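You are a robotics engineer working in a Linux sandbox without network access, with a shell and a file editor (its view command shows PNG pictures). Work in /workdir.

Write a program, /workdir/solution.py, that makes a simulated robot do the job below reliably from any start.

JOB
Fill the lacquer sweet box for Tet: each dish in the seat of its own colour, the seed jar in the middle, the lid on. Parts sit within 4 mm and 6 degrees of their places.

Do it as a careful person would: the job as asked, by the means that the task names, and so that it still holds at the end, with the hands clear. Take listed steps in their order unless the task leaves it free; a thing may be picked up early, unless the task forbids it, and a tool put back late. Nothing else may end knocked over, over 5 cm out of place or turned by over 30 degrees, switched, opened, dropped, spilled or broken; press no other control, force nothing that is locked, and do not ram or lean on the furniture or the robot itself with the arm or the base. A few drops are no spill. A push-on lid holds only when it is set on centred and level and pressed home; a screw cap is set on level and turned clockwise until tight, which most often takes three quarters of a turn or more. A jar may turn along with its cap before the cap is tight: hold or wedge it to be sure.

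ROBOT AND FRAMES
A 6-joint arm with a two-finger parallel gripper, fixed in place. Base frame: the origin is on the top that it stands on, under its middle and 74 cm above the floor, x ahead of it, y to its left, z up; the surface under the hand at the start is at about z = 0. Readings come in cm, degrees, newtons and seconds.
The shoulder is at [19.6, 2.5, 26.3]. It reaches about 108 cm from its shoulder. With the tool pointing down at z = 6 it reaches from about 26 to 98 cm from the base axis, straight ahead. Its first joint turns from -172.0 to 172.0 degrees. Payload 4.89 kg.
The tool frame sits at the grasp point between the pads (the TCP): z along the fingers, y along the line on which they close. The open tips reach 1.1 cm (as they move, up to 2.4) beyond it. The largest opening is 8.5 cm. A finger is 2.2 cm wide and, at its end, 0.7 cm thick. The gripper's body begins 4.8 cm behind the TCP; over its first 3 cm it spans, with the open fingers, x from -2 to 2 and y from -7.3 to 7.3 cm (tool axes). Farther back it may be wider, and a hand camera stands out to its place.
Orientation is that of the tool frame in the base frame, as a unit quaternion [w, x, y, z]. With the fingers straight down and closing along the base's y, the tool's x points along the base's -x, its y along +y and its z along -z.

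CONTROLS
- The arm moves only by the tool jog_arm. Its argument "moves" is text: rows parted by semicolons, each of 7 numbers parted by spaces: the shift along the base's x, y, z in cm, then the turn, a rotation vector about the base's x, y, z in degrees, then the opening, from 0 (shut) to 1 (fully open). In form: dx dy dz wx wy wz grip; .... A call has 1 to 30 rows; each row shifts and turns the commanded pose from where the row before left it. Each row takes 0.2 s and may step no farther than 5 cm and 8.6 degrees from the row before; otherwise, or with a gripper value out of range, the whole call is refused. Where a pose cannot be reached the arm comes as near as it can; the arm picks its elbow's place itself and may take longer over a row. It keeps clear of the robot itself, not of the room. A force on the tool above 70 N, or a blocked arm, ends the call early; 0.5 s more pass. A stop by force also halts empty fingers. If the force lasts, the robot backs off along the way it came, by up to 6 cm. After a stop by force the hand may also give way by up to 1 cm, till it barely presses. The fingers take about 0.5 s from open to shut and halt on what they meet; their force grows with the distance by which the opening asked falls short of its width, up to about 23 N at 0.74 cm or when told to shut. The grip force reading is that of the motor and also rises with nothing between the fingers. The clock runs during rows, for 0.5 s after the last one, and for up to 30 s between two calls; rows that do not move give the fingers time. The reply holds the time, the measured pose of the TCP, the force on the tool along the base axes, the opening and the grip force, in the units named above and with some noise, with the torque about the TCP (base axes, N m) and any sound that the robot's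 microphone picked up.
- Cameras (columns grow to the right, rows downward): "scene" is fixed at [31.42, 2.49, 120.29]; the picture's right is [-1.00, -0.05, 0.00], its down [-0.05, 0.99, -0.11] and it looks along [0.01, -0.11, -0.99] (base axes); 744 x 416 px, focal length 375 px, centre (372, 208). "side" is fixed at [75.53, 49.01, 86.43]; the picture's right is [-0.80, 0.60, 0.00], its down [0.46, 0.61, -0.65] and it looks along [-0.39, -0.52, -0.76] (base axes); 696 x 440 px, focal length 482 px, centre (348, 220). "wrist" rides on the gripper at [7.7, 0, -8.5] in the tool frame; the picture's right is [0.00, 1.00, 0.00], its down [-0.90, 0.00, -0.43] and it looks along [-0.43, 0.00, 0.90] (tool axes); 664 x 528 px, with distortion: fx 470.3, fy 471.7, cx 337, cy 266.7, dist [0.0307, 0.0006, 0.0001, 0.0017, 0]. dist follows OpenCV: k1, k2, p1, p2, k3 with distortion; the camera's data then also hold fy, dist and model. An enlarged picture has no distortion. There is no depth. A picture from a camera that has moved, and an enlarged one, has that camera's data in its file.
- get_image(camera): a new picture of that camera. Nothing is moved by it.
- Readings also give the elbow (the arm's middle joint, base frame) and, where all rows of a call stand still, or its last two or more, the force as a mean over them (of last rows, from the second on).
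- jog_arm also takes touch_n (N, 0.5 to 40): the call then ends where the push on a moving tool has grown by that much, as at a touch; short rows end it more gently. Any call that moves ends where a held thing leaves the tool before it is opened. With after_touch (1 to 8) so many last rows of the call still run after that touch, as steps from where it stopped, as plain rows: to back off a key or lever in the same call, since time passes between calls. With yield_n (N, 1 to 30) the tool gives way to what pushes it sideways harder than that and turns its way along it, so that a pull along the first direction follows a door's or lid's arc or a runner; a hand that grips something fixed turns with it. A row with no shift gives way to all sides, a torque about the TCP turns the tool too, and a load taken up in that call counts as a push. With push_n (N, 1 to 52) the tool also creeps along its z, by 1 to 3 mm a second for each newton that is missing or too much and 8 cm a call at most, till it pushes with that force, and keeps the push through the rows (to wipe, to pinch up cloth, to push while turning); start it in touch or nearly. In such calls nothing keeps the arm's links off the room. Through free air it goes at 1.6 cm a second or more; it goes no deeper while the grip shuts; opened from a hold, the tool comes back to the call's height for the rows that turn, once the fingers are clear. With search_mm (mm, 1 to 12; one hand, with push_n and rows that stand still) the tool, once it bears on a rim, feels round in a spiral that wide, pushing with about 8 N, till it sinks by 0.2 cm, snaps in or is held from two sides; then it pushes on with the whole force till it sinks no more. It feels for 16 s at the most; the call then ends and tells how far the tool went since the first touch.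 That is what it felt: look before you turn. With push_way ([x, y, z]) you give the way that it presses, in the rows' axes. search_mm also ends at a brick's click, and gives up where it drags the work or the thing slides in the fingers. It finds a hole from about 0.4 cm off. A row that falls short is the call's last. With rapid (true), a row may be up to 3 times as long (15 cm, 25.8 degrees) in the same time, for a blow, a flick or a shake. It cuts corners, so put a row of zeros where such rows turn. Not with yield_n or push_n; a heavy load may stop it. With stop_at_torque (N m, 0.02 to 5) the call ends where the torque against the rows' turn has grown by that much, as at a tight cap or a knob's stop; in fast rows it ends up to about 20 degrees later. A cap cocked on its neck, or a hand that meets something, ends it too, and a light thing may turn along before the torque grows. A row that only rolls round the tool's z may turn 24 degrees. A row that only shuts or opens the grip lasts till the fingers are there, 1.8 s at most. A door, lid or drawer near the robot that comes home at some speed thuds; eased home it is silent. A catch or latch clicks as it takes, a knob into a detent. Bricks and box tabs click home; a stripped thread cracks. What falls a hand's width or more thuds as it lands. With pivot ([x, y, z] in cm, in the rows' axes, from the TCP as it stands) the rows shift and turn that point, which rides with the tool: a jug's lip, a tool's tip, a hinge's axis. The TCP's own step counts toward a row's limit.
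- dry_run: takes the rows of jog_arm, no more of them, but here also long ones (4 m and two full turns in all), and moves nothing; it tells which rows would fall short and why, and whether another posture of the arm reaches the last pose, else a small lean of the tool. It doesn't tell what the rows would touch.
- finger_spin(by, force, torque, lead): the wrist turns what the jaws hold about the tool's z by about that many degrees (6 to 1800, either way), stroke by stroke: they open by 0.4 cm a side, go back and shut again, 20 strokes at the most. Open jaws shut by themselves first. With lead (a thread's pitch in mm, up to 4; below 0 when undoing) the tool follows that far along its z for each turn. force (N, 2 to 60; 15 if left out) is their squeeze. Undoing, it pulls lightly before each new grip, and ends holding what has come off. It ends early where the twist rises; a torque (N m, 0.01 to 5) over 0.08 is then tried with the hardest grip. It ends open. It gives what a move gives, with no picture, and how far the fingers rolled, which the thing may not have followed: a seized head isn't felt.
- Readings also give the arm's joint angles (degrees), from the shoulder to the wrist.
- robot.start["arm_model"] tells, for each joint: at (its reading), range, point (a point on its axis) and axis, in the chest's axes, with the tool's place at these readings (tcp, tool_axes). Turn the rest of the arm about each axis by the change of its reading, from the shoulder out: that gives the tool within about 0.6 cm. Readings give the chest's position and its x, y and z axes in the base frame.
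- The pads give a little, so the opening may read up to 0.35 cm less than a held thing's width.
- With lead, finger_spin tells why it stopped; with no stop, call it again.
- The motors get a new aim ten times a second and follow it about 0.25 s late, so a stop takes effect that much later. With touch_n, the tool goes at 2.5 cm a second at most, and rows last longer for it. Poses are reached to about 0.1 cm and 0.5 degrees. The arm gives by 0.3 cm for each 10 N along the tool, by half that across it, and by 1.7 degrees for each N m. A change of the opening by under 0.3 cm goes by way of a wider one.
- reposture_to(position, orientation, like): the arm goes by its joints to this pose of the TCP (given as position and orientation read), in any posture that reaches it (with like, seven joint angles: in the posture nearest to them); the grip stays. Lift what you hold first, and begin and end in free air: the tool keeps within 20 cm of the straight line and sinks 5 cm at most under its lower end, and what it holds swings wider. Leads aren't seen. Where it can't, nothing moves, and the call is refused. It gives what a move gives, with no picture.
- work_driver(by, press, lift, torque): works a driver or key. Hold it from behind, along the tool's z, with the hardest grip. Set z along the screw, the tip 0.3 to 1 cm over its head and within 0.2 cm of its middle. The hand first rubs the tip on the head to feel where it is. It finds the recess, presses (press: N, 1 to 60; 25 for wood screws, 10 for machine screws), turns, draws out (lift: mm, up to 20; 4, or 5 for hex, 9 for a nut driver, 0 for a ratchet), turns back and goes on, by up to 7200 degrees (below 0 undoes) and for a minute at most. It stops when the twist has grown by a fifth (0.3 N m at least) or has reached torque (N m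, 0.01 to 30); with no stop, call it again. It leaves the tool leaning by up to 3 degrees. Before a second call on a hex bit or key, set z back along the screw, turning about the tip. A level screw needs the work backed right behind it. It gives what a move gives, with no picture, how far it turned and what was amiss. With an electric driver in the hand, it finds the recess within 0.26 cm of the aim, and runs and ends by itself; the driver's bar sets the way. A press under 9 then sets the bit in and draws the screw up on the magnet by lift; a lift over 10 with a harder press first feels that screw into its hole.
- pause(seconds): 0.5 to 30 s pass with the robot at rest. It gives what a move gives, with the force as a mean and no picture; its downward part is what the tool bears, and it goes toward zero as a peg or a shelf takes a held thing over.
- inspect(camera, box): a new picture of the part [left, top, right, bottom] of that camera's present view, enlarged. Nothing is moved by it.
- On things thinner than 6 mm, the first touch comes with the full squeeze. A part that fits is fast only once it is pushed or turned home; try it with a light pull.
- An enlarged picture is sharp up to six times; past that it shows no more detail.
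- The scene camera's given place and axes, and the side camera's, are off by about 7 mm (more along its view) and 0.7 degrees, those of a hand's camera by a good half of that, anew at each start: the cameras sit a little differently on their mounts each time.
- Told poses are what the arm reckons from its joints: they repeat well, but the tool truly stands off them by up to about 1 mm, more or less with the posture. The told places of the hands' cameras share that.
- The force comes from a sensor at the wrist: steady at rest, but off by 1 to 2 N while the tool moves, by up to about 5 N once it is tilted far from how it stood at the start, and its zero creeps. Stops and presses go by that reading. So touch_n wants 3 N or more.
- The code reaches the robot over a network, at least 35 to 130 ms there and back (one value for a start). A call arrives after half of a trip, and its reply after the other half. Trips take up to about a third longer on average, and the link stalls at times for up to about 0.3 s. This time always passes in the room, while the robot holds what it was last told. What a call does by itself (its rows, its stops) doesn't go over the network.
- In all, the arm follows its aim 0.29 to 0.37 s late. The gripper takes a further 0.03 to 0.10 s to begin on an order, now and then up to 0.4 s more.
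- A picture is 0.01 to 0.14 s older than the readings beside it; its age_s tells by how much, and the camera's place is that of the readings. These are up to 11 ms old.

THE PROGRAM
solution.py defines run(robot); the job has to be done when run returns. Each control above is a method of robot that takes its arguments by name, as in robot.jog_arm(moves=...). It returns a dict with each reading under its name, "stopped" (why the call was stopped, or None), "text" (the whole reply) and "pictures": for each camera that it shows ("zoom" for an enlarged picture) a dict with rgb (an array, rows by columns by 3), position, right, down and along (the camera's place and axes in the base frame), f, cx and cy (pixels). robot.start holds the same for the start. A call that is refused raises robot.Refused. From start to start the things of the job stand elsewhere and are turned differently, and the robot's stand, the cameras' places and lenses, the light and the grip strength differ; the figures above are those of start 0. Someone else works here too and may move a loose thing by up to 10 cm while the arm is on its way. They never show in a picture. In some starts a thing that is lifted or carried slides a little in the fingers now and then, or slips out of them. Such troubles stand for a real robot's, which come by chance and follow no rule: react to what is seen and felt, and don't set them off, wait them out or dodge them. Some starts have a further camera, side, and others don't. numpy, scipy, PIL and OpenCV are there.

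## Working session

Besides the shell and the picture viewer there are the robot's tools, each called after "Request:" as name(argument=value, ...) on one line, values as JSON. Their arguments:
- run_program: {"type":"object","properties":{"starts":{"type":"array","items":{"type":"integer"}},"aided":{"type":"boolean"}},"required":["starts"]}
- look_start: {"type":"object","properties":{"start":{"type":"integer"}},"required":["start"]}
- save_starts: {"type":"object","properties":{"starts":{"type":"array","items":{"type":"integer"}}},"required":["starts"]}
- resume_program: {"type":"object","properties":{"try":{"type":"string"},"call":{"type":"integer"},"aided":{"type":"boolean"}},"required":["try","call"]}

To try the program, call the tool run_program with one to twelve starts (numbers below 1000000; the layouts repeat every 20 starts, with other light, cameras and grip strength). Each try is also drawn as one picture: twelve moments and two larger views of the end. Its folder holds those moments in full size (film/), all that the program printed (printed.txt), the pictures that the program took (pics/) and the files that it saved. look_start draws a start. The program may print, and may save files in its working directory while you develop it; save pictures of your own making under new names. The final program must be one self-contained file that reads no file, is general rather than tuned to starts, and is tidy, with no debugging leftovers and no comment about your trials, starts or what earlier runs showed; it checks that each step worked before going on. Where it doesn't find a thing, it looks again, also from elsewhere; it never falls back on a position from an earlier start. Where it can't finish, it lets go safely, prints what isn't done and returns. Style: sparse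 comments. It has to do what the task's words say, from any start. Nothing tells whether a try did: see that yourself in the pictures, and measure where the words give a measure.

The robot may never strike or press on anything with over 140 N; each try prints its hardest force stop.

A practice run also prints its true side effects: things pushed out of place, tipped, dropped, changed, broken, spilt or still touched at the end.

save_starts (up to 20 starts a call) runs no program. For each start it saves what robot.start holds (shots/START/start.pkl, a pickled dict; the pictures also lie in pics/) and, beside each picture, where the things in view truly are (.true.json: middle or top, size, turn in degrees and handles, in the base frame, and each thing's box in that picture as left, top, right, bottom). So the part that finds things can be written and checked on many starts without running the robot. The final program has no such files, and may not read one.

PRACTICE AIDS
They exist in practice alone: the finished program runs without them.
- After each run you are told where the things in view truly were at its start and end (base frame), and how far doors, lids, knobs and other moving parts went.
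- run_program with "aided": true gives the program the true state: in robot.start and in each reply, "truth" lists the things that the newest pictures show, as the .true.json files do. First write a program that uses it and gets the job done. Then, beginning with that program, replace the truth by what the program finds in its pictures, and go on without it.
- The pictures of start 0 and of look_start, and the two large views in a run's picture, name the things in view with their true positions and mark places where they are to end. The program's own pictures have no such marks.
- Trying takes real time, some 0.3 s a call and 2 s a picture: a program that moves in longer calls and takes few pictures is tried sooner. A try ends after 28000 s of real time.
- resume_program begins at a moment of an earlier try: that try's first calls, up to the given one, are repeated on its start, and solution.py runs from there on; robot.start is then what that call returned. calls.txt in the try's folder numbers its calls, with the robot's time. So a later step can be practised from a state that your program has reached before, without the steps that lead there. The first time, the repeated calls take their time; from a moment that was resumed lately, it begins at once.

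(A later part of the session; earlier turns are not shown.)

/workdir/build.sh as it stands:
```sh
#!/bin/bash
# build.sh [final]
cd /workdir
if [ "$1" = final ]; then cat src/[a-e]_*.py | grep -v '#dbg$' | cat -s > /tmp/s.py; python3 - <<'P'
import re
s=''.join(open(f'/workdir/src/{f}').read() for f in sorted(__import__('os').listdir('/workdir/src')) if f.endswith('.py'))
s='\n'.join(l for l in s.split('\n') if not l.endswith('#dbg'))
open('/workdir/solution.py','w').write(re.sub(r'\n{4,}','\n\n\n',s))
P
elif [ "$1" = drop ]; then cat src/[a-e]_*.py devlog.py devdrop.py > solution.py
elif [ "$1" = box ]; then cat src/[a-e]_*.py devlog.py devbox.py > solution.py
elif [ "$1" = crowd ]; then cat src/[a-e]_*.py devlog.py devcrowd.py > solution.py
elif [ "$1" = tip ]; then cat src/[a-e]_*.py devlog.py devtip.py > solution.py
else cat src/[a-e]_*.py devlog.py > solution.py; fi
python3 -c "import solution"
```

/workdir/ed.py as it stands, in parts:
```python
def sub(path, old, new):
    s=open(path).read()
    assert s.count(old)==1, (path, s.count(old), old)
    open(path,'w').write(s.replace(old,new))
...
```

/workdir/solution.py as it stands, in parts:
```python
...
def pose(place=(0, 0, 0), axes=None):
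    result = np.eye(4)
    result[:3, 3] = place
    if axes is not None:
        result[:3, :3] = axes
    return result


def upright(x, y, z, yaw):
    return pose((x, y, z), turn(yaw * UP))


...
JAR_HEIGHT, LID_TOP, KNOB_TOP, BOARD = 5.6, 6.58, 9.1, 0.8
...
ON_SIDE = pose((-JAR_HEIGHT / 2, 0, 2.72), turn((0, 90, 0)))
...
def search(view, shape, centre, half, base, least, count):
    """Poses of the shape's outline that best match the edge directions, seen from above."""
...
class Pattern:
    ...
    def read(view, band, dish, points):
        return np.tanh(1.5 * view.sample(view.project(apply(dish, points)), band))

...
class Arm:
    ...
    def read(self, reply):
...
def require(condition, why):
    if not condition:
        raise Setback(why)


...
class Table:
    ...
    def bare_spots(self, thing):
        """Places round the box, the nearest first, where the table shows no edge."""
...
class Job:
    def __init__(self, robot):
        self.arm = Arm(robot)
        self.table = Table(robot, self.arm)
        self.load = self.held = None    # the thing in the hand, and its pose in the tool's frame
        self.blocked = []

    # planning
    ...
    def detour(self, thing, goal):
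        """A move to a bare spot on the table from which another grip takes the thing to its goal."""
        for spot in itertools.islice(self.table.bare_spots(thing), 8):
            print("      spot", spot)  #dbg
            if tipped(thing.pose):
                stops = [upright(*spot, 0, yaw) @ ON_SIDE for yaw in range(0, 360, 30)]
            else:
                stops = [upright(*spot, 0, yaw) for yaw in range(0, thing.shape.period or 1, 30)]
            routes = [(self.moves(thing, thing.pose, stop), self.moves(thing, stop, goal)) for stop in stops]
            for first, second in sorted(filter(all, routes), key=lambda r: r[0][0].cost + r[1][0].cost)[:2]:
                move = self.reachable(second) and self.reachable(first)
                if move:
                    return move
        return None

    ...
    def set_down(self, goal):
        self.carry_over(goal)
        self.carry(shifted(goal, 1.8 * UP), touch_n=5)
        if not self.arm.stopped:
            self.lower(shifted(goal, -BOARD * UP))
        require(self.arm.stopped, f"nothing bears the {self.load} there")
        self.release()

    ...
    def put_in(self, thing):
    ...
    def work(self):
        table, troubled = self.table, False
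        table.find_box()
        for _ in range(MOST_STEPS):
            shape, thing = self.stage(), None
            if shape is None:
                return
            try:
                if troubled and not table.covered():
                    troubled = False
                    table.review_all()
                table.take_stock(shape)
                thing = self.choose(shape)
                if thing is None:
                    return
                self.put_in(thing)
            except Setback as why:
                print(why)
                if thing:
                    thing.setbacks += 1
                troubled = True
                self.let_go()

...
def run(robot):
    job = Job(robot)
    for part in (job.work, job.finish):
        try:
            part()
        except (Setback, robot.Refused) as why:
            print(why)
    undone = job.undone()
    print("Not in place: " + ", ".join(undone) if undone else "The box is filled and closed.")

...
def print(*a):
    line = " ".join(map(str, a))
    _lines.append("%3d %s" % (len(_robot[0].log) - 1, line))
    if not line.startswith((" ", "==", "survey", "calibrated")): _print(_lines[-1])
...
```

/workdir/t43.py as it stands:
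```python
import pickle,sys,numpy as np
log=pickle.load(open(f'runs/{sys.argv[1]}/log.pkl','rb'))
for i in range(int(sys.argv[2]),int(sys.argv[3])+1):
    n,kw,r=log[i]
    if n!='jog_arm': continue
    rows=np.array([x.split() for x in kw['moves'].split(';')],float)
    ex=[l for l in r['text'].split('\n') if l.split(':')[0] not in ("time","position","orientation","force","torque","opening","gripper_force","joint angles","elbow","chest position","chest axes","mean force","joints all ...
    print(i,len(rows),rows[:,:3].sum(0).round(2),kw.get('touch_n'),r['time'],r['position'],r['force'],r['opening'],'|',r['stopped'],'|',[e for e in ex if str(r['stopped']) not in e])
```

```bash
cd /workdir; grep -v "held\|  box \|levels" runs/034_start12/trace.txt | sed -n 1,75p | cut -c1-220; python3 t43.py 034_start12 46 70 | cut -c1-220
```

```text
 16 calibrated 5 [32.96 -7.89 -0.07  0.    0.    0.28] [ 0.33 -0.47  0.82 -0.11 -0.13 -0.04] 0.34
 39 survey [('lid', [29.7, 26.6, 0.6]), ('jar', [54.9, 0.8, -0.1]), ('dish', [52.1, -26.1, -0.1]), ('dish', [24.9, -29.5, 0.3]), ('dish', [38.3, -30.4, 0.4]), ('dish', [57.5, -49.0, 0.2]), ('dish', [40.1, -39.4, 0.8]), (
 49       measure jar 0.71 1.00 [ 0.01 -0.14 -0.27 -0.    0.   -0.  ]
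 49       near ('seed', array([-0.01,  0.12, -0.07,  0.  ]))
 51       felt jar 0.08 True lean 10 ('seed', array([-0.01,  0.12, -0.07,  0.  ])) [0.  0.7 0.7]
 54       still 0.59 1.00
 57       closed 0.55 [ 0.03  0.02 -0.   -0.    0.    0.  ] 0.028997381178317
 61       down [-0.05 -0.07  1.94 -0.07 -0.03 -0.09] [-1.  -0.2  0.1]
 63 CROWDED yellow dish by jar [ 24.36 -22.71] [ 25.03 -29.37  95.78]
 64    [64] t=125.7 [43.66, -14.1, 42.02] [-0.6, -0.5, -1.8] 8.53 heard: crash
 73       scan -70.06581175671548 767
 75 == blue dish [-10.8 -11.4  -9.2   0.   -9.9  -9. ] ('blue', array([ 0.06, -0.03, -0.05,  0.61]))
 76    move True (90, 32) cost 54 6.6 clear 13.9
 79       measure blue dish 0.93 1.00 [ 0.15  0.01  0.07 -0.    0.    0.04]
 79       near ('blue', array([ 0.03,  0.11, -0.07,  0.52]))
 81       felt blue dish 0.07 True lean 32 ('blue', array([ 0.03,  0.11, -0.07,  0.52])) [1.6 0.1 1.8]
 84       still 0.91 0.85
 87       closed 0.92 [ 0.05 -0.    0.   -0.    0.    0.14] -0.010301135880892136
 95       down [ 0.01  0.04 -0.05  0.25  0.06  0.23] [-0.1  0.2  1.7]
 99       felt blue dish 0.07 True lean 32 ('blue', array([-0.09,  0.23, -0.07,  0.26])) [-1.8  0.6  2. ]
105 == green dish [-16.  -18.4   0.  -15.3 -18.  -15.4] ('gree', array([ 0.07,  0.05, -0.01,  0.42]))
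106    move True (-90, 18) cost 38 6.6 clear 24.2
109       measure green dish 0.88 1.00 [ 0.07 -0.04 -0.13  0.    0.   -0.04]
109       near ('gree', array([ 0.02,  0.11, -0.07,  0.28]))
111       felt green dish 0.05 True lean 18 ('gree', array([ 0.02,  0.11, -0.07,  0.28])) [-1.3 -1.1 -0.1]
114       still 0.77 1.00
117       closed 0.77 [-0.01 -0.02 -0.    0.   -0.    0.02] 0.009923463604616996
125       down [ 0.02 -0.   -0.02  0.3  -0.05 -0.16] [-0.7  0.4  2. ]
129       felt green dish 0.07 True lean 18 ('gree', array([-0.02,  0.11, -0.07,  0.11])) [-0.4 -1.5  0.1]
144       scan -119.88508154810938 1646
146 == pink dish [-13.5 -24.1 -25.7 -23.    0.  -23.9] ('pink', array([-0.04,  0.08, -0.04,  0.31]))
149       spot [ 52.88 -13.68]
151    move False (90, -10) cost 17 6.6 clear 19.9
154       measure pink dish 0.95 1.00 [ 0.01  0.04  0.   -0.   -0.   -0.25]
154       near ('pink', array([-0.07,  0.01, -0.07,  0.03]))
156       felt pink dish 0.08 True lean 10 ('pink', array([-0.07,  0.01, -0.07,  0.03])) [-0.3 -0.5  0.1]
159       still 0.82 1.00
162       closed 0.76 [ 0.05 -0.01  0.    0.    0.    0.  ] 0.0249957308853187
166       down [-0.05  0.03  0.73 -0.08  0.12 -0.29] [ 0.9 -0.6  0.1]
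171 == pink dish [-16.4 -29.3 -31.4 -28.3   0.  -28.9] ('pink', array([ 0.07,  0.15, -0.01, -0.  ]))
172    move True (90, 10) cost 16 6.6 clear 24.9
175       measure pink dish 0.95 1.00 [ 0.13  0.01 -0.03 -0.    0.   -0.19]
175       near ('pink', array([-0.06,  0.12, -0.07, -0.19]))
177       felt pink dish 0.07 True lean 10 ('pink', array([-0.06,  0.12, -0.07, -0.19])) [ 0.  -0.3  0.9]
180       still 0.87 1.00
183       closed 0.92 [0.04 0.01 0.   0.   0.   0.11] 0.0006278134506251367
189       filled [True]
191       down [-0.06 -0.02  0.04 -0.12 -0.11 -0.  ] [ 0.2 -0.7 -0.8]
195       felt pink dish 0.09 True lean 10 ('pink', array([-0.06, -0.04, -0.07,  0.33])) [-0.4 -1.  -0.1]
201 == yellow dish [-23.    0.  -18.  -28.8 -29.2 -27.4] ('yell', array([-0.09, -0.08, -0.16, -0.19]))
204       spot [ 52.81 -13.71]
204       spot [ 51.8  -16.42]
204       spot [ 53.42 -10.89]
204       spot [ 50.43 -18.96]
204       spot [53.64 -8.01]
204       spot [ 56.64 -14.84]
204       spot [53.46 -5.13]
204       spot [ 55.45 -18.07]
204 ASIDE from [  24.4   -22.63 -174.32]
212 the jar could not be moved aside
216 == yellow dish [-28.8   0.  -22.5 -36.  -36.6 -34.2] ('yell', array([-0.07, -0.07, -0.18, -0.19]))
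217    move True (-90, 0) cost 5 6.6 clear 26.0
220       measure yellow dish 0.00 1.00 [ 0.    0.01 -0.01 -0.    0.   -0.  ]
220 the yellow dish is not where it was
224 == yellow dish [-19.9   0.  -15.5 -24.6 -25.2 -23.6] ('yell', array([-0.08, -0.36, -0.27,  0.54]))
225    move True (-90, 0) cost 8 6.6 clear 20.0
228       measure yellow dish 0.98 1.00 [ 0.41 -0.11  0.25  0.    0.    0.04]
228       near ('yell', array([-0.  ,  0.07, -0.07,  0.63]))
230       felt yellow dish 0.07 True lean 0 ('yell', array([-0.  ,  0.07, -0.07,  0.63])) [ 1.1 -1.3  1.8]
233       still 0.93 1.00
236       closed 0.96 [-0.01  0.01  0.   -0.    0.   -0.03] -0.029217047358341804
242       filled [True]
244       down [0.02 0.07 0.05 0.42 0.32 0.01] [ 0.8 -0.6 -1.3]
248       felt yellow dish 0.06 True lean 0 ('yell', array([ 0.03,  0.08, -0.07,  0.14])) [ 0.2 -0.7  0.7]
253 == white dish [ -9.9  -6.3 -10.7 -13.  -11.8   0. ] ('whit', array([ 0.05, -0.28, -0.35,  0.19]))
46 16 [ 1.19  0.42 -8.46] None 85.7 [47.74, -2.22, 12.67] [-0.5, -1.1, -0.4] 6.8 | None | []
47 15 [1.29 0.49 0.  ] None 89.3 [49.03, -1.77, 12.71] [0.4, 0.4, 0.3] 6.8 | None | []
48 4 [5.58 2.21 0.  ] 6 92.4 [54.57, 0.48, 12.64] [-0.9, -0.5, -0.4] 6.8 | None | []
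50 2 [ 0.1   0.11 -2.99] 6 94.6 [54.71, 0.62, 9.71] [0.5, -0.4, 0.5] 2.99 | None | []
51 16 [ 0.   0.  -2.9] 3.5 97.3 [54.72, 0.62, 8.12] [0.0, 0.7, 0.7] 2.99 | stopped in row 11: the force on the tool changed by as much as was asked; the commanded pose now lies on the row's line, as far along as the tool
52 5 [-0.05 -0.03  1.93] None 99.0 [54.66, 0.56, 10.01] [0.5, -0.4, -0.5] 2.99 | None | []
53 5 [ 0.    0.   -1.52] None 100.7 [54.65, 0.54, 8.5] [0.0, 0.3, 0.7] 6.8 | None | []
55 10 [ 0.01  0.04 -2.35] 5 103.5 [54.67, 0.63, 6.18] [0.1, 0.0, 0.8] 6.8 | None | []
56 3 [0. 0. 0.] None 105.0 [54.65, 0.63, 6.2] [-0.6, 0.0, 2.8] 5.47 | None | []
58 8 [0.   0.   6.57] None 107.4 [54.71, 0.6, 12.72] [0.0, -0.6, -2.4] 5.47 | None | []
59 19 [-30.23 -23.63   0.  ] None 111.9 [24.45, -22.96, 12.72] [-0.3, -0.4, -1.3] 5.47 | None | []
60 4 [ 0.   0.  -4.7] 5 114.4 [24.44, -22.95, 8.08] [-1.4, 0.1, -1.4] 5.47 | None | []
61 21 [ 0.   0.  -3.3] 4 116.4 [24.47, -22.93, 7.41] [-1.0, -0.2, 0.1] 5.47 | stopped in row 7: the force on the tool changed by as much as was asked; the commanded pose now lies on the row's line, as far along as the to
62 3 [0. 0. 0.] None 117.9 [24.46, -22.93, 7.41] [-1.2, -0.3, -0.2] 6.29 | None | []
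63 8 [0. 0. 5.] None 120.2 [24.45, -22.92, 12.45] [-0.2, 0.2, -0.6] 6.32 | None | []
64 23 [19.3   8.87 29.58] None 125.7 [43.66, -14.1, 42.02] [-0.6, -0.5, -1.8] 8.53 | None | ['heard: crash']
66 7 [ 5.04  0.87 -0.5 ] None 127.9 [48.81, -13.2, 41.51] [-1.4, -0.8, -0.8] 8.53 | None | []
68 10 [-4.31 -1.96  5.35] None 130.7 [44.46, -15.17, 46.85] [-0.3, -1.1, -2.0] 8.53 | None | []
70 8 [-5.53  0.23 -4.36] None 133.1 [39.02, -14.93, 42.49] [-1.0, -0.4, -1.3] 8.53 | None | []
```

View /workdir/runs/034_start12/film.png

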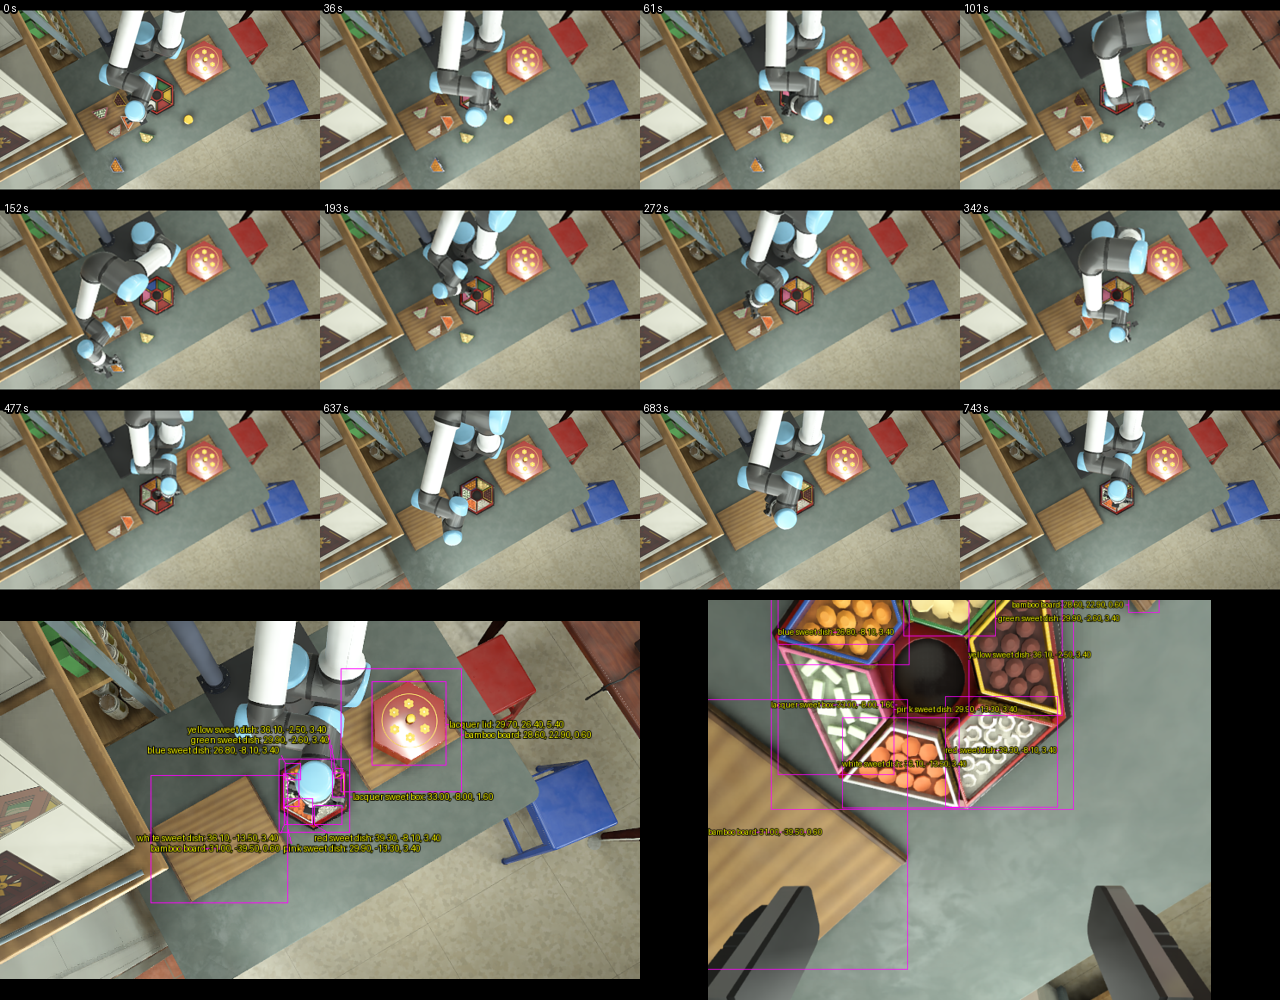

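```bash
cd /workdir; python3 - <<'E'
from ed import *
sub(J,'''        require(self.arm.stopped, f"nothing bears the {self.load} there")
''','''        require(self.arm.stopped and self.load.pose[2, 3] < goal[2, 3] + BOARD + 0.22,
                f"the {self.load} would not stand well there")
''')
sub(J,'''        for spot in itertools.islice(self.table.bare_spots(thing), 8):
''','''        z = self.table.box[2, 3]
        for spot in itertools.islice(self.table.bare_spots(thing), 8):
''')
sub(J,'upright(*spot, 0, yaw) @ ON_SIDE','upright(*spot, z, yaw) @ ON_SIDE')
sub(J,'[upright(*spot, 0, yaw) for yaw','[upright(*spot, z, yaw) for yaw')
sub(J,'''        self.blocked = []
''','''        self.blocked, self.troubles = [], (Setback, robot.Refused, ValueError)
''')
sub(J,'''                self.put_in(thing)
            except Setback as why:''','''                self.put_in(thing)
            except self.troubles as why:''')
sub(J,'except (Setback, robot.Refused) as why:','except job.troubles as why:')
E
grep -h "^ *[0-9]* *down" runs/03[0-4]*/trace.txt runs/02[6-9]*/trace.txt | awk '{gsub(/[\[\]]/," "); print $5}' | awk '$1>0.35 || $1<-0.3' | sort -n | uniq -c; ./build.sh final; awk 'length>120' solution.py; wc -l solution.py; python3 -m pyflakes solution.py 2>&1 | head; cat src/b_vision.py
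```

```text
      2 0.36
      1 0.37
      1 0.53
      1 0.57
      1 0.73
      2 0.74
      6 0.75
      9 0.76
      4 0.77
      1 0.78
      5 0.79
      7 0.8
      5 0.81
      1 0.82
      2 0.84
      2 0.85
      1 0.86
      2 0.87
      1 0.88
      1 0.91
      1 0.93
      1 0.94
      1 1.01
      1 1.03
      1 1.1
      1 1.2
      1 1.29
      1 1.32
      1 1.34
      1 1.5
      1 1.55
      1 1.94
1695 solution.py
python3.13: No module named pyflakes

# ---------------------------------------------------------------- pictures

CAMERA_ON_TOOL = pose((7.68, 0, -8.42), turn((0, -25.47, 0)) @ turn(90 * UP))


class View:
    """A picture and its camera; mount corrects the camera's given place."""

    def __init__(self, picture, mount=np.eye(4), opening=None, name="wrist"):
        self.name = name
        self.rgb = cv2.GaussianBlur(picture["rgb"].astype(np.float32), (0, 0), 0.7)
        self.given = pose(picture["position"], Rotation.from_matrix(
            np.array([picture["right"], picture["down"], picture["along"]]).T).as_matrix())
        self.focal = np.array([picture["f"], picture.get("fy", picture["f"])])
        self.centre = np.array([picture["cx"], picture["cy"]]) - 0.5
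        self.dist = picture.get("dist", np.zeros(5))
        self.camera = self.given @ mount
        self.hand, self.fingers = None, []
        if opening is not None:
            self.hand = self.given @ inverse(CAMERA_ON_TOOL)
            self.fingers = [placed(body, self.hand) for body in finger_bodies(opening)]

    @property
    def eye(self):
        return self.camera[:3, 3]

    def project(self, points, camera=None):
        local = apply(inverse(self.camera if camera is None else camera), points)
        depth = np.maximum(local[..., 2], 1e-3)
        x, y = np.clip(local[..., 0] / depth, -3, 3), np.clip(local[..., 1] / depth, -3, 3)
        k1, k2, p1, p2, k3 = self.dist
        r = x * x + y * y
        grow = 1 + r * (k1 + r * (k2 + r * k3))
        bent = np.stack([x * grow + 2 * p1 * x * y + p2 * (r + 2 * x * x),
                         y * grow + 2 * p2 * x * y + p1 * (r + 2 * y * y)], -1)
        return bent * self.focal + self.centre

    def pixel_size(self, point):
        return float((point - self.eye) @ self.camera[:3, 2] / self.focal[0])

    def inside(self, pixels, margin=3):
        return ((pixels > margin) & (pixels < np.array(self.rgb.shape[1::-1]) - 1 - margin)).all(-1)

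    def sees(self, points, bodies=()):
        seen = self.inside(self.project(points))
        for planes in [*self.fingers, *bodies]:
            room = planes[:, 3] - planes[:, :3] @ self.eye
            rate = (points - self.eye) @ planes[:, :3].T + 1e-9
            enter = np.where(rate < 0, room / rate, 0).max(-1)
            leave = np.where(rate > 0, room / rate, 1).min(-1)
            seen &= enter >= np.minimum(leave, 1)
        return seen

    def sample(self, pixels, picture=None):
        rows = pixels.reshape(-1, pixels.shape[-2], 2).astype(np.float32)
        colours = cv2.remap(self.rgb if picture is None else picture, rows, None, cv2.INTER_LINEAR,
                            borderMode=cv2.BORDER_REPLICATE)
        return colours.reshape(pixels.shape[:-1] + (3,))

    def colours(self, points, bodies=()):
        points = points[self.sees(points, bodies)]
        return self.sample(self.project(points)) if len(points) else np.zeros((0, 3))


def search(view, shape, centre, half, base, least, count):
    """Poses of the shape's outline that best match the edge directions, seen from above."""
    size = max(0.15, shape.radius / 36, half / 260)
    level = base + shape.level
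    ticks = np.arange(-half - shape.radius, half + shape.radius, size)
    grid = lifted(np.stack(np.meshgrid(centre[0] + ticks, centre[1] + ticks), -1), level)
    pixels = view.project(grid)
    pixel = max(view.pixel_size(lifted(centre, level)), 0.02)
    smooth = cv2.GaussianBlur(view.rgb, (0, 0), max(0.1, 0.4 * size / pixel))
    flat = np.sqrt(cv2.remap(smooth, pixels.astype(np.float32), None, cv2.INTER_LINEAR) + 8)
    valid = view.sees(grid) if view.fingers else view.inside(pixels)
    valid = cv2.erode(valid.astype(np.uint8), np.ones((3, 3), np.uint8))[..., None]
    gx, gy = (cv2.Sobel(flat, cv2.CV_32F, *order) / 8 * valid for order in ((1, 0), (0, 1)))
    xx, yy, xy = (cv2.GaussianBlur(m.sum(-1), (0, 0), 0.9) for m in (gx * gx, gy * gy, gx * gy))
    energy = xx + yy + 0.06
    channels = [cv2.GaussianBlur(m / energy, (0, 0), 0.7) for m in (xx - yy, 2 * xy)]

    points, angles = [], []
    for outline in shape.trace:
        for a, b in zip(outline, np.roll(outline, -1, 0)):
            n = int(np.linalg.norm(b - a) / size * 2) + 1
            points += list(a + (b - a) * (np.arange(n)[:, None] + 0.5) / n)
            angles += [np.arctan2(b[0] - a[0], a[1] - b[1])] * n
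    reach = int(shape.radius / size) + 2
    best, best_yaw = np.full(energy.shape, -1.0, np.float32), np.zeros(energy.shape)
    for yaw in np.arange(0, shape.period or 1, 4 if shape.period == 360 else 3):
        cells = np.round(spun(points, yaw) / size).astype(int) + reach
        doubled = 2 * (np.array(angles) + np.radians(yaw))
        score = 0
        for channel, weights in zip(channels, (np.cos(doubled), np.sin(doubled))):
            kernel = np.zeros((2 * reach + 1,) * 2, np.float32)
            np.add.at(kernel, (cells[:, 1], cells[:, 0]), weights / len(weights))
            score = score + cv2.filter2D(channel, -1, kernel, borderType=cv2.BORDER_CONSTANT)
        best_yaw[score > best] = yaw
        best = np.maximum(best, score)
    best[np.linalg.norm(grid[..., :2] - centre[:2], axis=-1) > half] = -1
    found = []
    while len(found) < count and best.max() > least:
        row, column = np.unravel_index(best.argmax(), best.shape)
        found.append((float(best.max()), upright(*grid[row, column, :2], base, best_yaw[row, column])))
        cv2.circle(best, (int(column), int(row)), int(0.5 * shape.radius / size), -1, -1)
    return found


class Profiles:
    """Edge strength across each visible piece of a shape, and how the pieces move with its pose."""
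    STEP = 0.25

    def __init__(self, view, shape, matrix, reach, bodies):
        axes = matrix[:3, :3]
        middle, half = apply(matrix, shape.middle), shape.half @ axes.T
        bodies = [*bodies, *(placed(planes, matrix) for planes in shape.hollows)]
        sight, out = unit(view.eye - middle), shape.out @ axes.T
        across = unit(np.cross(half, sight))
        middle = middle + across * (np.sign((across * out).sum(1)) * shape.rounding)[:, None]
        facing = (sight * (shape.face @ axes.T)).sum(1)
        seen = (facing > 0.12) & view.sees(middle + half, bodies) & view.sees(middle - half, bodies)
        self.count, self.facing = int(seen.sum()), int((facing > 0.12).sum())
        if not self.count:
            return
        middle, half, local = middle[seen], half[seen], apply(inverse(matrix), middle[seen])
        along = view.project(middle[:, None] + half[:, None] * np.linspace(-1, 1, 9)[:, None])
        normal = unit(along[:, -1] - along[:, 0])[:, ::-1] * (1, -1)
        outward = view.project(middle + 0.01 * out[seen]) - along[:, 4]
        normal *= np.sign((outward * normal).sum(1))[:, None]
        self.slope = np.stack([((view.project(apply(matrix @ step_pose(step), local)) - along[:, 4])
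                                * normal).sum(1) / 0.01 for step in 0.01 * np.eye(6)], 1)
        self.zero = int(np.ceil(reach / self.STEP))
        offsets = np.arange(-self.zero - 2, self.zero + 3) * self.STEP
        colours = view.sample(along[:, :, None] + normal[:, None, None] * offsets[:, None])
        colours = np.sqrt(colours.reshape(self.count, 9, -1, 3).mean(1) + 8)
        change, colour = colours[:, :-4] - colours[:, 4:], shape.colour[seen]
        self.strength = np.where(colour.any(1)[:, None], np.maximum((change * colour[:, None]).sum(-1), 0),
                                 np.linalg.norm(change, axis=-1))
        # A highlight on a rounded rim has the true contour just outside it.
        near, far = int(2.5 / self.STEP), int(0.2 / view.pixel_size(middle[0]) / self.STEP)
        if far > near and shape.rounding.any():
            padded = np.pad(self.strength, ((0, 0), (0, far)))
            beyond = np.max([padded[:, k:k + self.strength.shape[1]] for k in range(near, far + 1)], 0)
            self.strength /= 1 + (2 * beyond) ** 2

    def score(self, steps, blur):
        merit = np.sqrt(self.strength + 0.1).astype(np.float32)
        merit = cv2.GaussianBlur(merit, (2 * int(3 * blur / self.STEP) + 1, 1), blur / self.STEP)
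        index = np.round(steps @ self.slope.T / self.STEP).astype(int) + self.zero
        valid = (index >= 0) & (index < merit.shape[1])
        values = merit[np.arange(self.count), np.clip(index, 0, merit.shape[1] - 1)]
        return np.where(valid, values, merit.min(1)).sum(1)

    def peaks(self):
        """Offset and weight of the strongest edge near each piece."""
        s = self.strength
        offsets = (np.arange(1, s.shape[1] - 1) - self.zero) * self.STEP
        is_peak = (s[:, 1:-1] > s[:, :-2]) & (s[:, 1:-1] >= s[:, 2:])
        merit = np.where(is_peak, s[:, 1:-1] * np.exp(-offsets ** 2 / 4), 0)
        rows, best = np.arange(self.count), merit.argmax(1)
        a, b, c = s[rows, best], s[rows, best + 1], s[rows, best + 2]
        offset = offsets[best] + self.STEP * np.clip(0.5 * (a - c) / np.minimum(a - 2 * b + c, -1e-6), -1, 1)
        weight = np.where(merit[rows, best] > 0.12, b * b / (b * b + 0.15), 0)
        return offset, weight


@dataclass
class Fit:
    pose: np.ndarray
    support: float = 0.0    # share of the visible edge pieces that lie on an edge in the picture
    seen: float = 0.0       # share of the pieces that are in view


def fit(views, shape, start, spread, bodies=()):
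    """Fit a shape's edges to pictures. spread: how far (cm, degrees; own axes) it may be from start."""
    spread = np.asarray(spread, float) + 1e-6
    shape = as_seen(shape, start)
    random = np.random.default_rng(0)
    matrix = start

    def profiles(reach):
        every = (Profiles(view, shape, matrix, reach, bodies) for view in views)
        return [p for p in every if p.count]

    for scale in (1.0, 0.4):
        measured = profiles(0)
        if not measured:
            return Fit(start)
        width = max(np.percentile(np.linalg.norm(p.slope * spread * scale, axis=1), 80) for p in measured)
        measured = profiles(min(2.5 * width + 2, 70))
        gone = pose_step(inverse(start) @ matrix)
        weight = 0.004 * sum(p.count for p in measured)
        mean, cover = np.zeros(6), np.diag((spread * scale) ** 2)
        for blur in np.geomspace(max(min(width / 5, 2.5), 0.5), 0.5, 8):
            steps = np.vstack([mean, mean + random.standard_normal((700, 6)) @ np.linalg.cholesky(cover).T])
            score = sum(p.score(steps, blur) for p in measured) - weight * (((gone + steps) / spread) ** 2).sum(1)
            elite = steps[np.argsort(-score)[:35]]
            mean, cover = elite[:8].mean(0), 1.3 * np.cov(elite.T) + np.diag((0.01 * spread) ** 2)
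        matrix = matrix @ step_pose(mean)

    for _ in range(3):
        measured = profiles(2.5)
        if not measured:
            return Fit(start)
        slope = np.vstack([p.slope for p in measured])
        offset, weight = np.hstack([p.peaks() for p in measured])
        gone, step = pose_step(inverse(start) @ matrix), np.zeros(6)
        for _ in range(6):
            trust = weight / (1 + ((offset - slope @ step) / 0.5) ** 2)
            step = np.linalg.solve(slope.T * trust @ slope + np.diag(spread ** -2),
                                   slope.T * trust @ offset - gone / spread ** 2)
        matrix = matrix @ step_pose(step)
    good = weight * (np.abs(offset - slope @ step) < 1.0)
    return Fit(matrix, float(good.mean()), len(good) / sum(p.facing for p in measured))



def calibrate(views, poses):
    """The box's pose and the camera's mount that explain how the box appears from several places."""
    points = BOX.middle[::4]
    seen = [points[view.sees(apply(p, points))] for view, p in zip(views, poses)]

    def misses(values):
        box, mount = upright(*values[:4]), step_pose(values[4:])
        gaps = [view.project(apply(box, s), view.given @ mount) - view.project(apply(p, s))
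                for view, p, s in zip(views, poses, seen)]
        return np.r_[np.concatenate(gaps).ravel(), 1.5 * values[4:], 30 * values[2]]
    best = least_squares(misses, np.r_[poses[0][:2, 3], 0, yaw_of(poses[0]), np.zeros(6)])
    return upright(*best.x[:4]), step_pose(best.x[4:]), np.sqrt(np.mean(best.fun ** 2))


def grid(xs, ys, z):
    return lifted(np.stack(np.meshgrid(xs, ys), -1), z)


def contrast(view, points):
    """Colour steps between diagonal neighbours of a grid of points."""
    colours = np.sqrt(view.sample(view.project(points)) + 8)
    return np.maximum(np.linalg.norm(colours[1:, 1:] - colours[:-1, :-1], axis=-1),
                      np.linalg.norm(colours[1:, :-1] - colours[:-1, 1:], axis=-1))


def holds_sweets(view, dish):
    inside = grid(np.linspace(-1.2, 1.6, 8), np.linspace(-1.6, 1.6, 9), DISH_HEIGHT - 0.4)
    return np.median(contrast(view, apply(dish, inside))) > 0.7


def shows_cap(view, jar):
    """Whether a jar on its side is golden at the end that its pose has for the top."""
    band = 2.7 * heading(np.arange(130, 231, 10))
    foot, cap = (np.sqrt(view.sample(view.project(apply(jar, lifted(band, z)))) + 8) @ GOLD for z in (0.6, 5.1))
    return np.median(cap) > np.median(foot) + 0.7


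def resembles(view, shape, matrix):
    if shape is DISH:
        return holds_sweets(view, matrix)
    return not tipped(matrix) or shows_cap(view, matrix)


def seat_is_filled(view, seat):
    """Half-way up a seat, the camera looks at either its plain floor or at sweets."""
    inside = apply(seat, grid(np.linspace(-0.7, 1.1, 6), np.linspace(-1.1, 1.1, 7), 1.7))
    return view.sees(inside).mean() > 0.7 and np.median(contrast(view, inside)) > 0.9


class Pattern:
    """How the sweets lie in a dish. It shows a slide in the fingers where other edges crowd the rim."""
    SPREAD = np.array([0.1, 0.07, 0.5, 1.5, 0.3, 0.3])

    def __init__(self, view, dish):
        points = grid(np.arange(-2.4, 2.4, 0.14), np.arange(-4.5, 4.5, 0.14), DISH_HEIGHT - 0.5).reshape(-1, 3)
        planes = prism(dish_outline(0.5), 0, DISH_HEIGHT)
        points = points[(points @ planes[:, :3].T < planes[:, 3]).all(1)]
        self.points = points[view.sees(apply(dish, points))]
        self.bands = {blur: self.read(view, self.band(view, dish, blur), dish, self.points) for blur in (0.15, 0.05)}

    @staticmethod
    def band(view, dish, blur):
        size, picture = view.pixel_size(apply(dish, DISH_HEIGHT * UP)), np.sqrt(view.rgb + 8)
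        fine, coarse = (cv2.GaussianBlur(picture, (0, 0), width / max(size, 0.02)) for width in (blur, 3 * blur))
        return fine - coarse

    @staticmethod
    def read(view, band, dish, points):
        return np.tanh(1.5 * view.sample(view.project(apply(dish, points)), band))

    def match(self, view, start):
        """How far the pattern is from matching near start, and the pose in which it matches best."""
        seen, step = view.sees(apply(start, self.points)), np.zeros(6)
        if seen.mean() < 0.3:
            return np.inf, start
        for blur, known in self.bands.items():
            band, known = self.band(view, start, blur), unit(known[seen].ravel())

            def misses(values):
                now = self.read(view, band, start @ step_pose(values * self.SPREAD), self.points[seen])
                return np.r_[unit(now.ravel()) - known, 0.04 * values]
            for _ in range(12):
                miss = misses(step)
                slope = np.stack([(misses(step + d) - misses(step - d)) / 0.1 for d in 0.05 * np.eye(6)], 1)
                step = step - np.clip(1.5 * np.linalg.lstsq(slope, miss, rcond=None)[0], -0.7, 0.7)
        return np.linalg.norm(misses(step)), start @ step_pose(step * self.SPREAD)

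    def follow(self, view, dish):
        """The pose to which the dish has slid."""
        matches = [self.match(view, shifted(dish, -drop * UP)) for drop in (0, 0.5, 1.0)]
        return min(matches, key=lambda match: match[0])[1]


def surface_points(views):
    """Points on what the first view shows, found by sweeping their depth until the other views agree."""
    rays = grid(np.linspace(-0.68, 0.68, 180), np.linspace(-0.54, 0.54, 144), 1) @ views[0].camera[:3, :3].T
    eye, depths = views[0].eye, 1 / np.linspace(1 / 16, 1 / 400, 100)
    roots = [np.sqrt(view.rgb + 8) for view in views]
    bands = [cv2.GaussianBlur(root, (0, 0), 1.5) - cv2.GaussianBlur(root, (0, 0), 5) for root in roots]
    known = views[0].sample(views[0].project(eye + rays), bands[0])

    def energy(values):
        return cv2.blur((values ** 2).sum(-1), (5, 5))

    def mismatch(points):
        others = [view.sample(view.project(points), band) for view, band in zip(views[1:], bands[1:])]
        return np.sort([energy(other - known) for other in others], 0)[:-1].mean(0)
    costs = np.array([mismatch(eye + rays * depth) for depth in depths]) + 0.002
    best, lowest = costs.argmin(0), costs.min(0)
    rival = np.where(np.abs(np.arange(len(depths))[:, None, None] - best) > 4, costs, np.inf).min(0)
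    sure = (lowest < 0.3 * energy(known)) & (rival > 2 * lowest) & (best > 0)
    return (eye + rays * depths[best][..., None])[sure]


# ---------------------------------------------------------------- colours

# Mean and spread of log(red / green) and log(blue / green).
PAINTS = dict(red=(0.9, -0.25, 0.25, 0.2), yellow=(0.2, -1.3, 0.1, 0.5), green=(-0.5, -0.68, 0.25, 0.25),
              blue=(-0.3, 0.45, 0.17, 0.16), pink=(0.57, 0.17, 0.15, 0.12), white=(0.0, -0.08, 0.08, 0.1))


def likeness(samples):
    """Log-likelihood of each paint; glare makes any of them look white."""
    if len(samples) < 8:
        return np.zeros(len(PAINTS))
    logs = np.log(samples + 3)
    mean, spread = np.hsplit(np.array(list(PAINTS.values())), 2)
    gaps = ((logs[:, None, ::2] - logs[:, None, 1:2] - mean) / spread) ** 2
    odds = (1 + gaps.sum(-1) / 2) ** -2 / spread.prod(1)
    scores = np.log(odds + 0.15 * odds[:, -1:]).mean(0)
    return (scores - scores.max()) * min(len(samples) / 40, 1)


def wall_colours(view, dish, bodies):
    corners, points = dish_outline(), [np.zeros((0, 3))]
    for a, b in zip(corners, np.roll(corners, -1, 0)):
        out = dish[:3, :3] @ np.cross(lifted(unit(b - a), 0), UP)
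        if unit(view.eye - apply(dish, lifted((a + b) / 2, 2))) @ out > 0.2:
            row = a + (b - a) * np.linspace(0.12, 0.88, int(2 * np.linalg.norm(b - a)))[:, None]
            points += [lifted(row, z) for z in (1.3, 1.9, 2.5, 3.0)]
    return view.colours(apply(dish, np.vstack(points)), bodies)


def seat_colours(views, box):
    """The angle of each paint's seat in the box."""
    floor = grid(np.linspace(-1.2, 1.3, 5), np.linspace(-1.2, 1.2, 4), 0).reshape(-1, 3)
    walls = [placed(planes, box) for planes in BOX.hollows]
    scores = [likeness(np.vstack([view.colours(apply(box @ dish_seat(angle), floor), walls) for view in views]))
              for angle in range(0, 360, 60)]
    return 60 * linear_sum_assignment(np.transpose(scores), maximize=True)[1]
```

```bash
cd /workdir; python3 - <<'E'
import re,collections,tokenize,io
s=open('solution.py').read()
c=collections.Counter(t.string for t in tokenize.generate_tokens(io.StringIO(s).readline) if t.type==1)
import keyword,builtins
print([k for k,v in c.items() if v==1 and not keyword.iskeyword(k) and not hasattr(builtins,k) and not re.search(r'\.'+k+r'\b',s) and not re.search(r'\b'+k+r'=',s)])
print(re.findall(r'#(?! -{5}).*',s))
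print(re.findall(r'.*(?:open\(|truth|pickle|dbg).*',s))
E
cp solution.py final_035.py
```

```text
['dataclasses', 'numpy', 'run']
['# A highlight on a rounded rim has the true contour just outside it.', '# share of the visible edge pieces that lie on an edge in the picture', '# share of the pieces that are in view', '# Mean and spread of log(red / green) and log(blue / green).', '# where it last stood level on the table', '# its pose in the box, once it sits there', '# the box', '# the parts', "# the tool's pose in the part's frame", "# the thing in the hand, and its pose in the tool's frame", '# planning', '# handling', '# the order of work', '# What lies in the box or aslant cannot be measured well, so it goes back on the table first.']
[]
```

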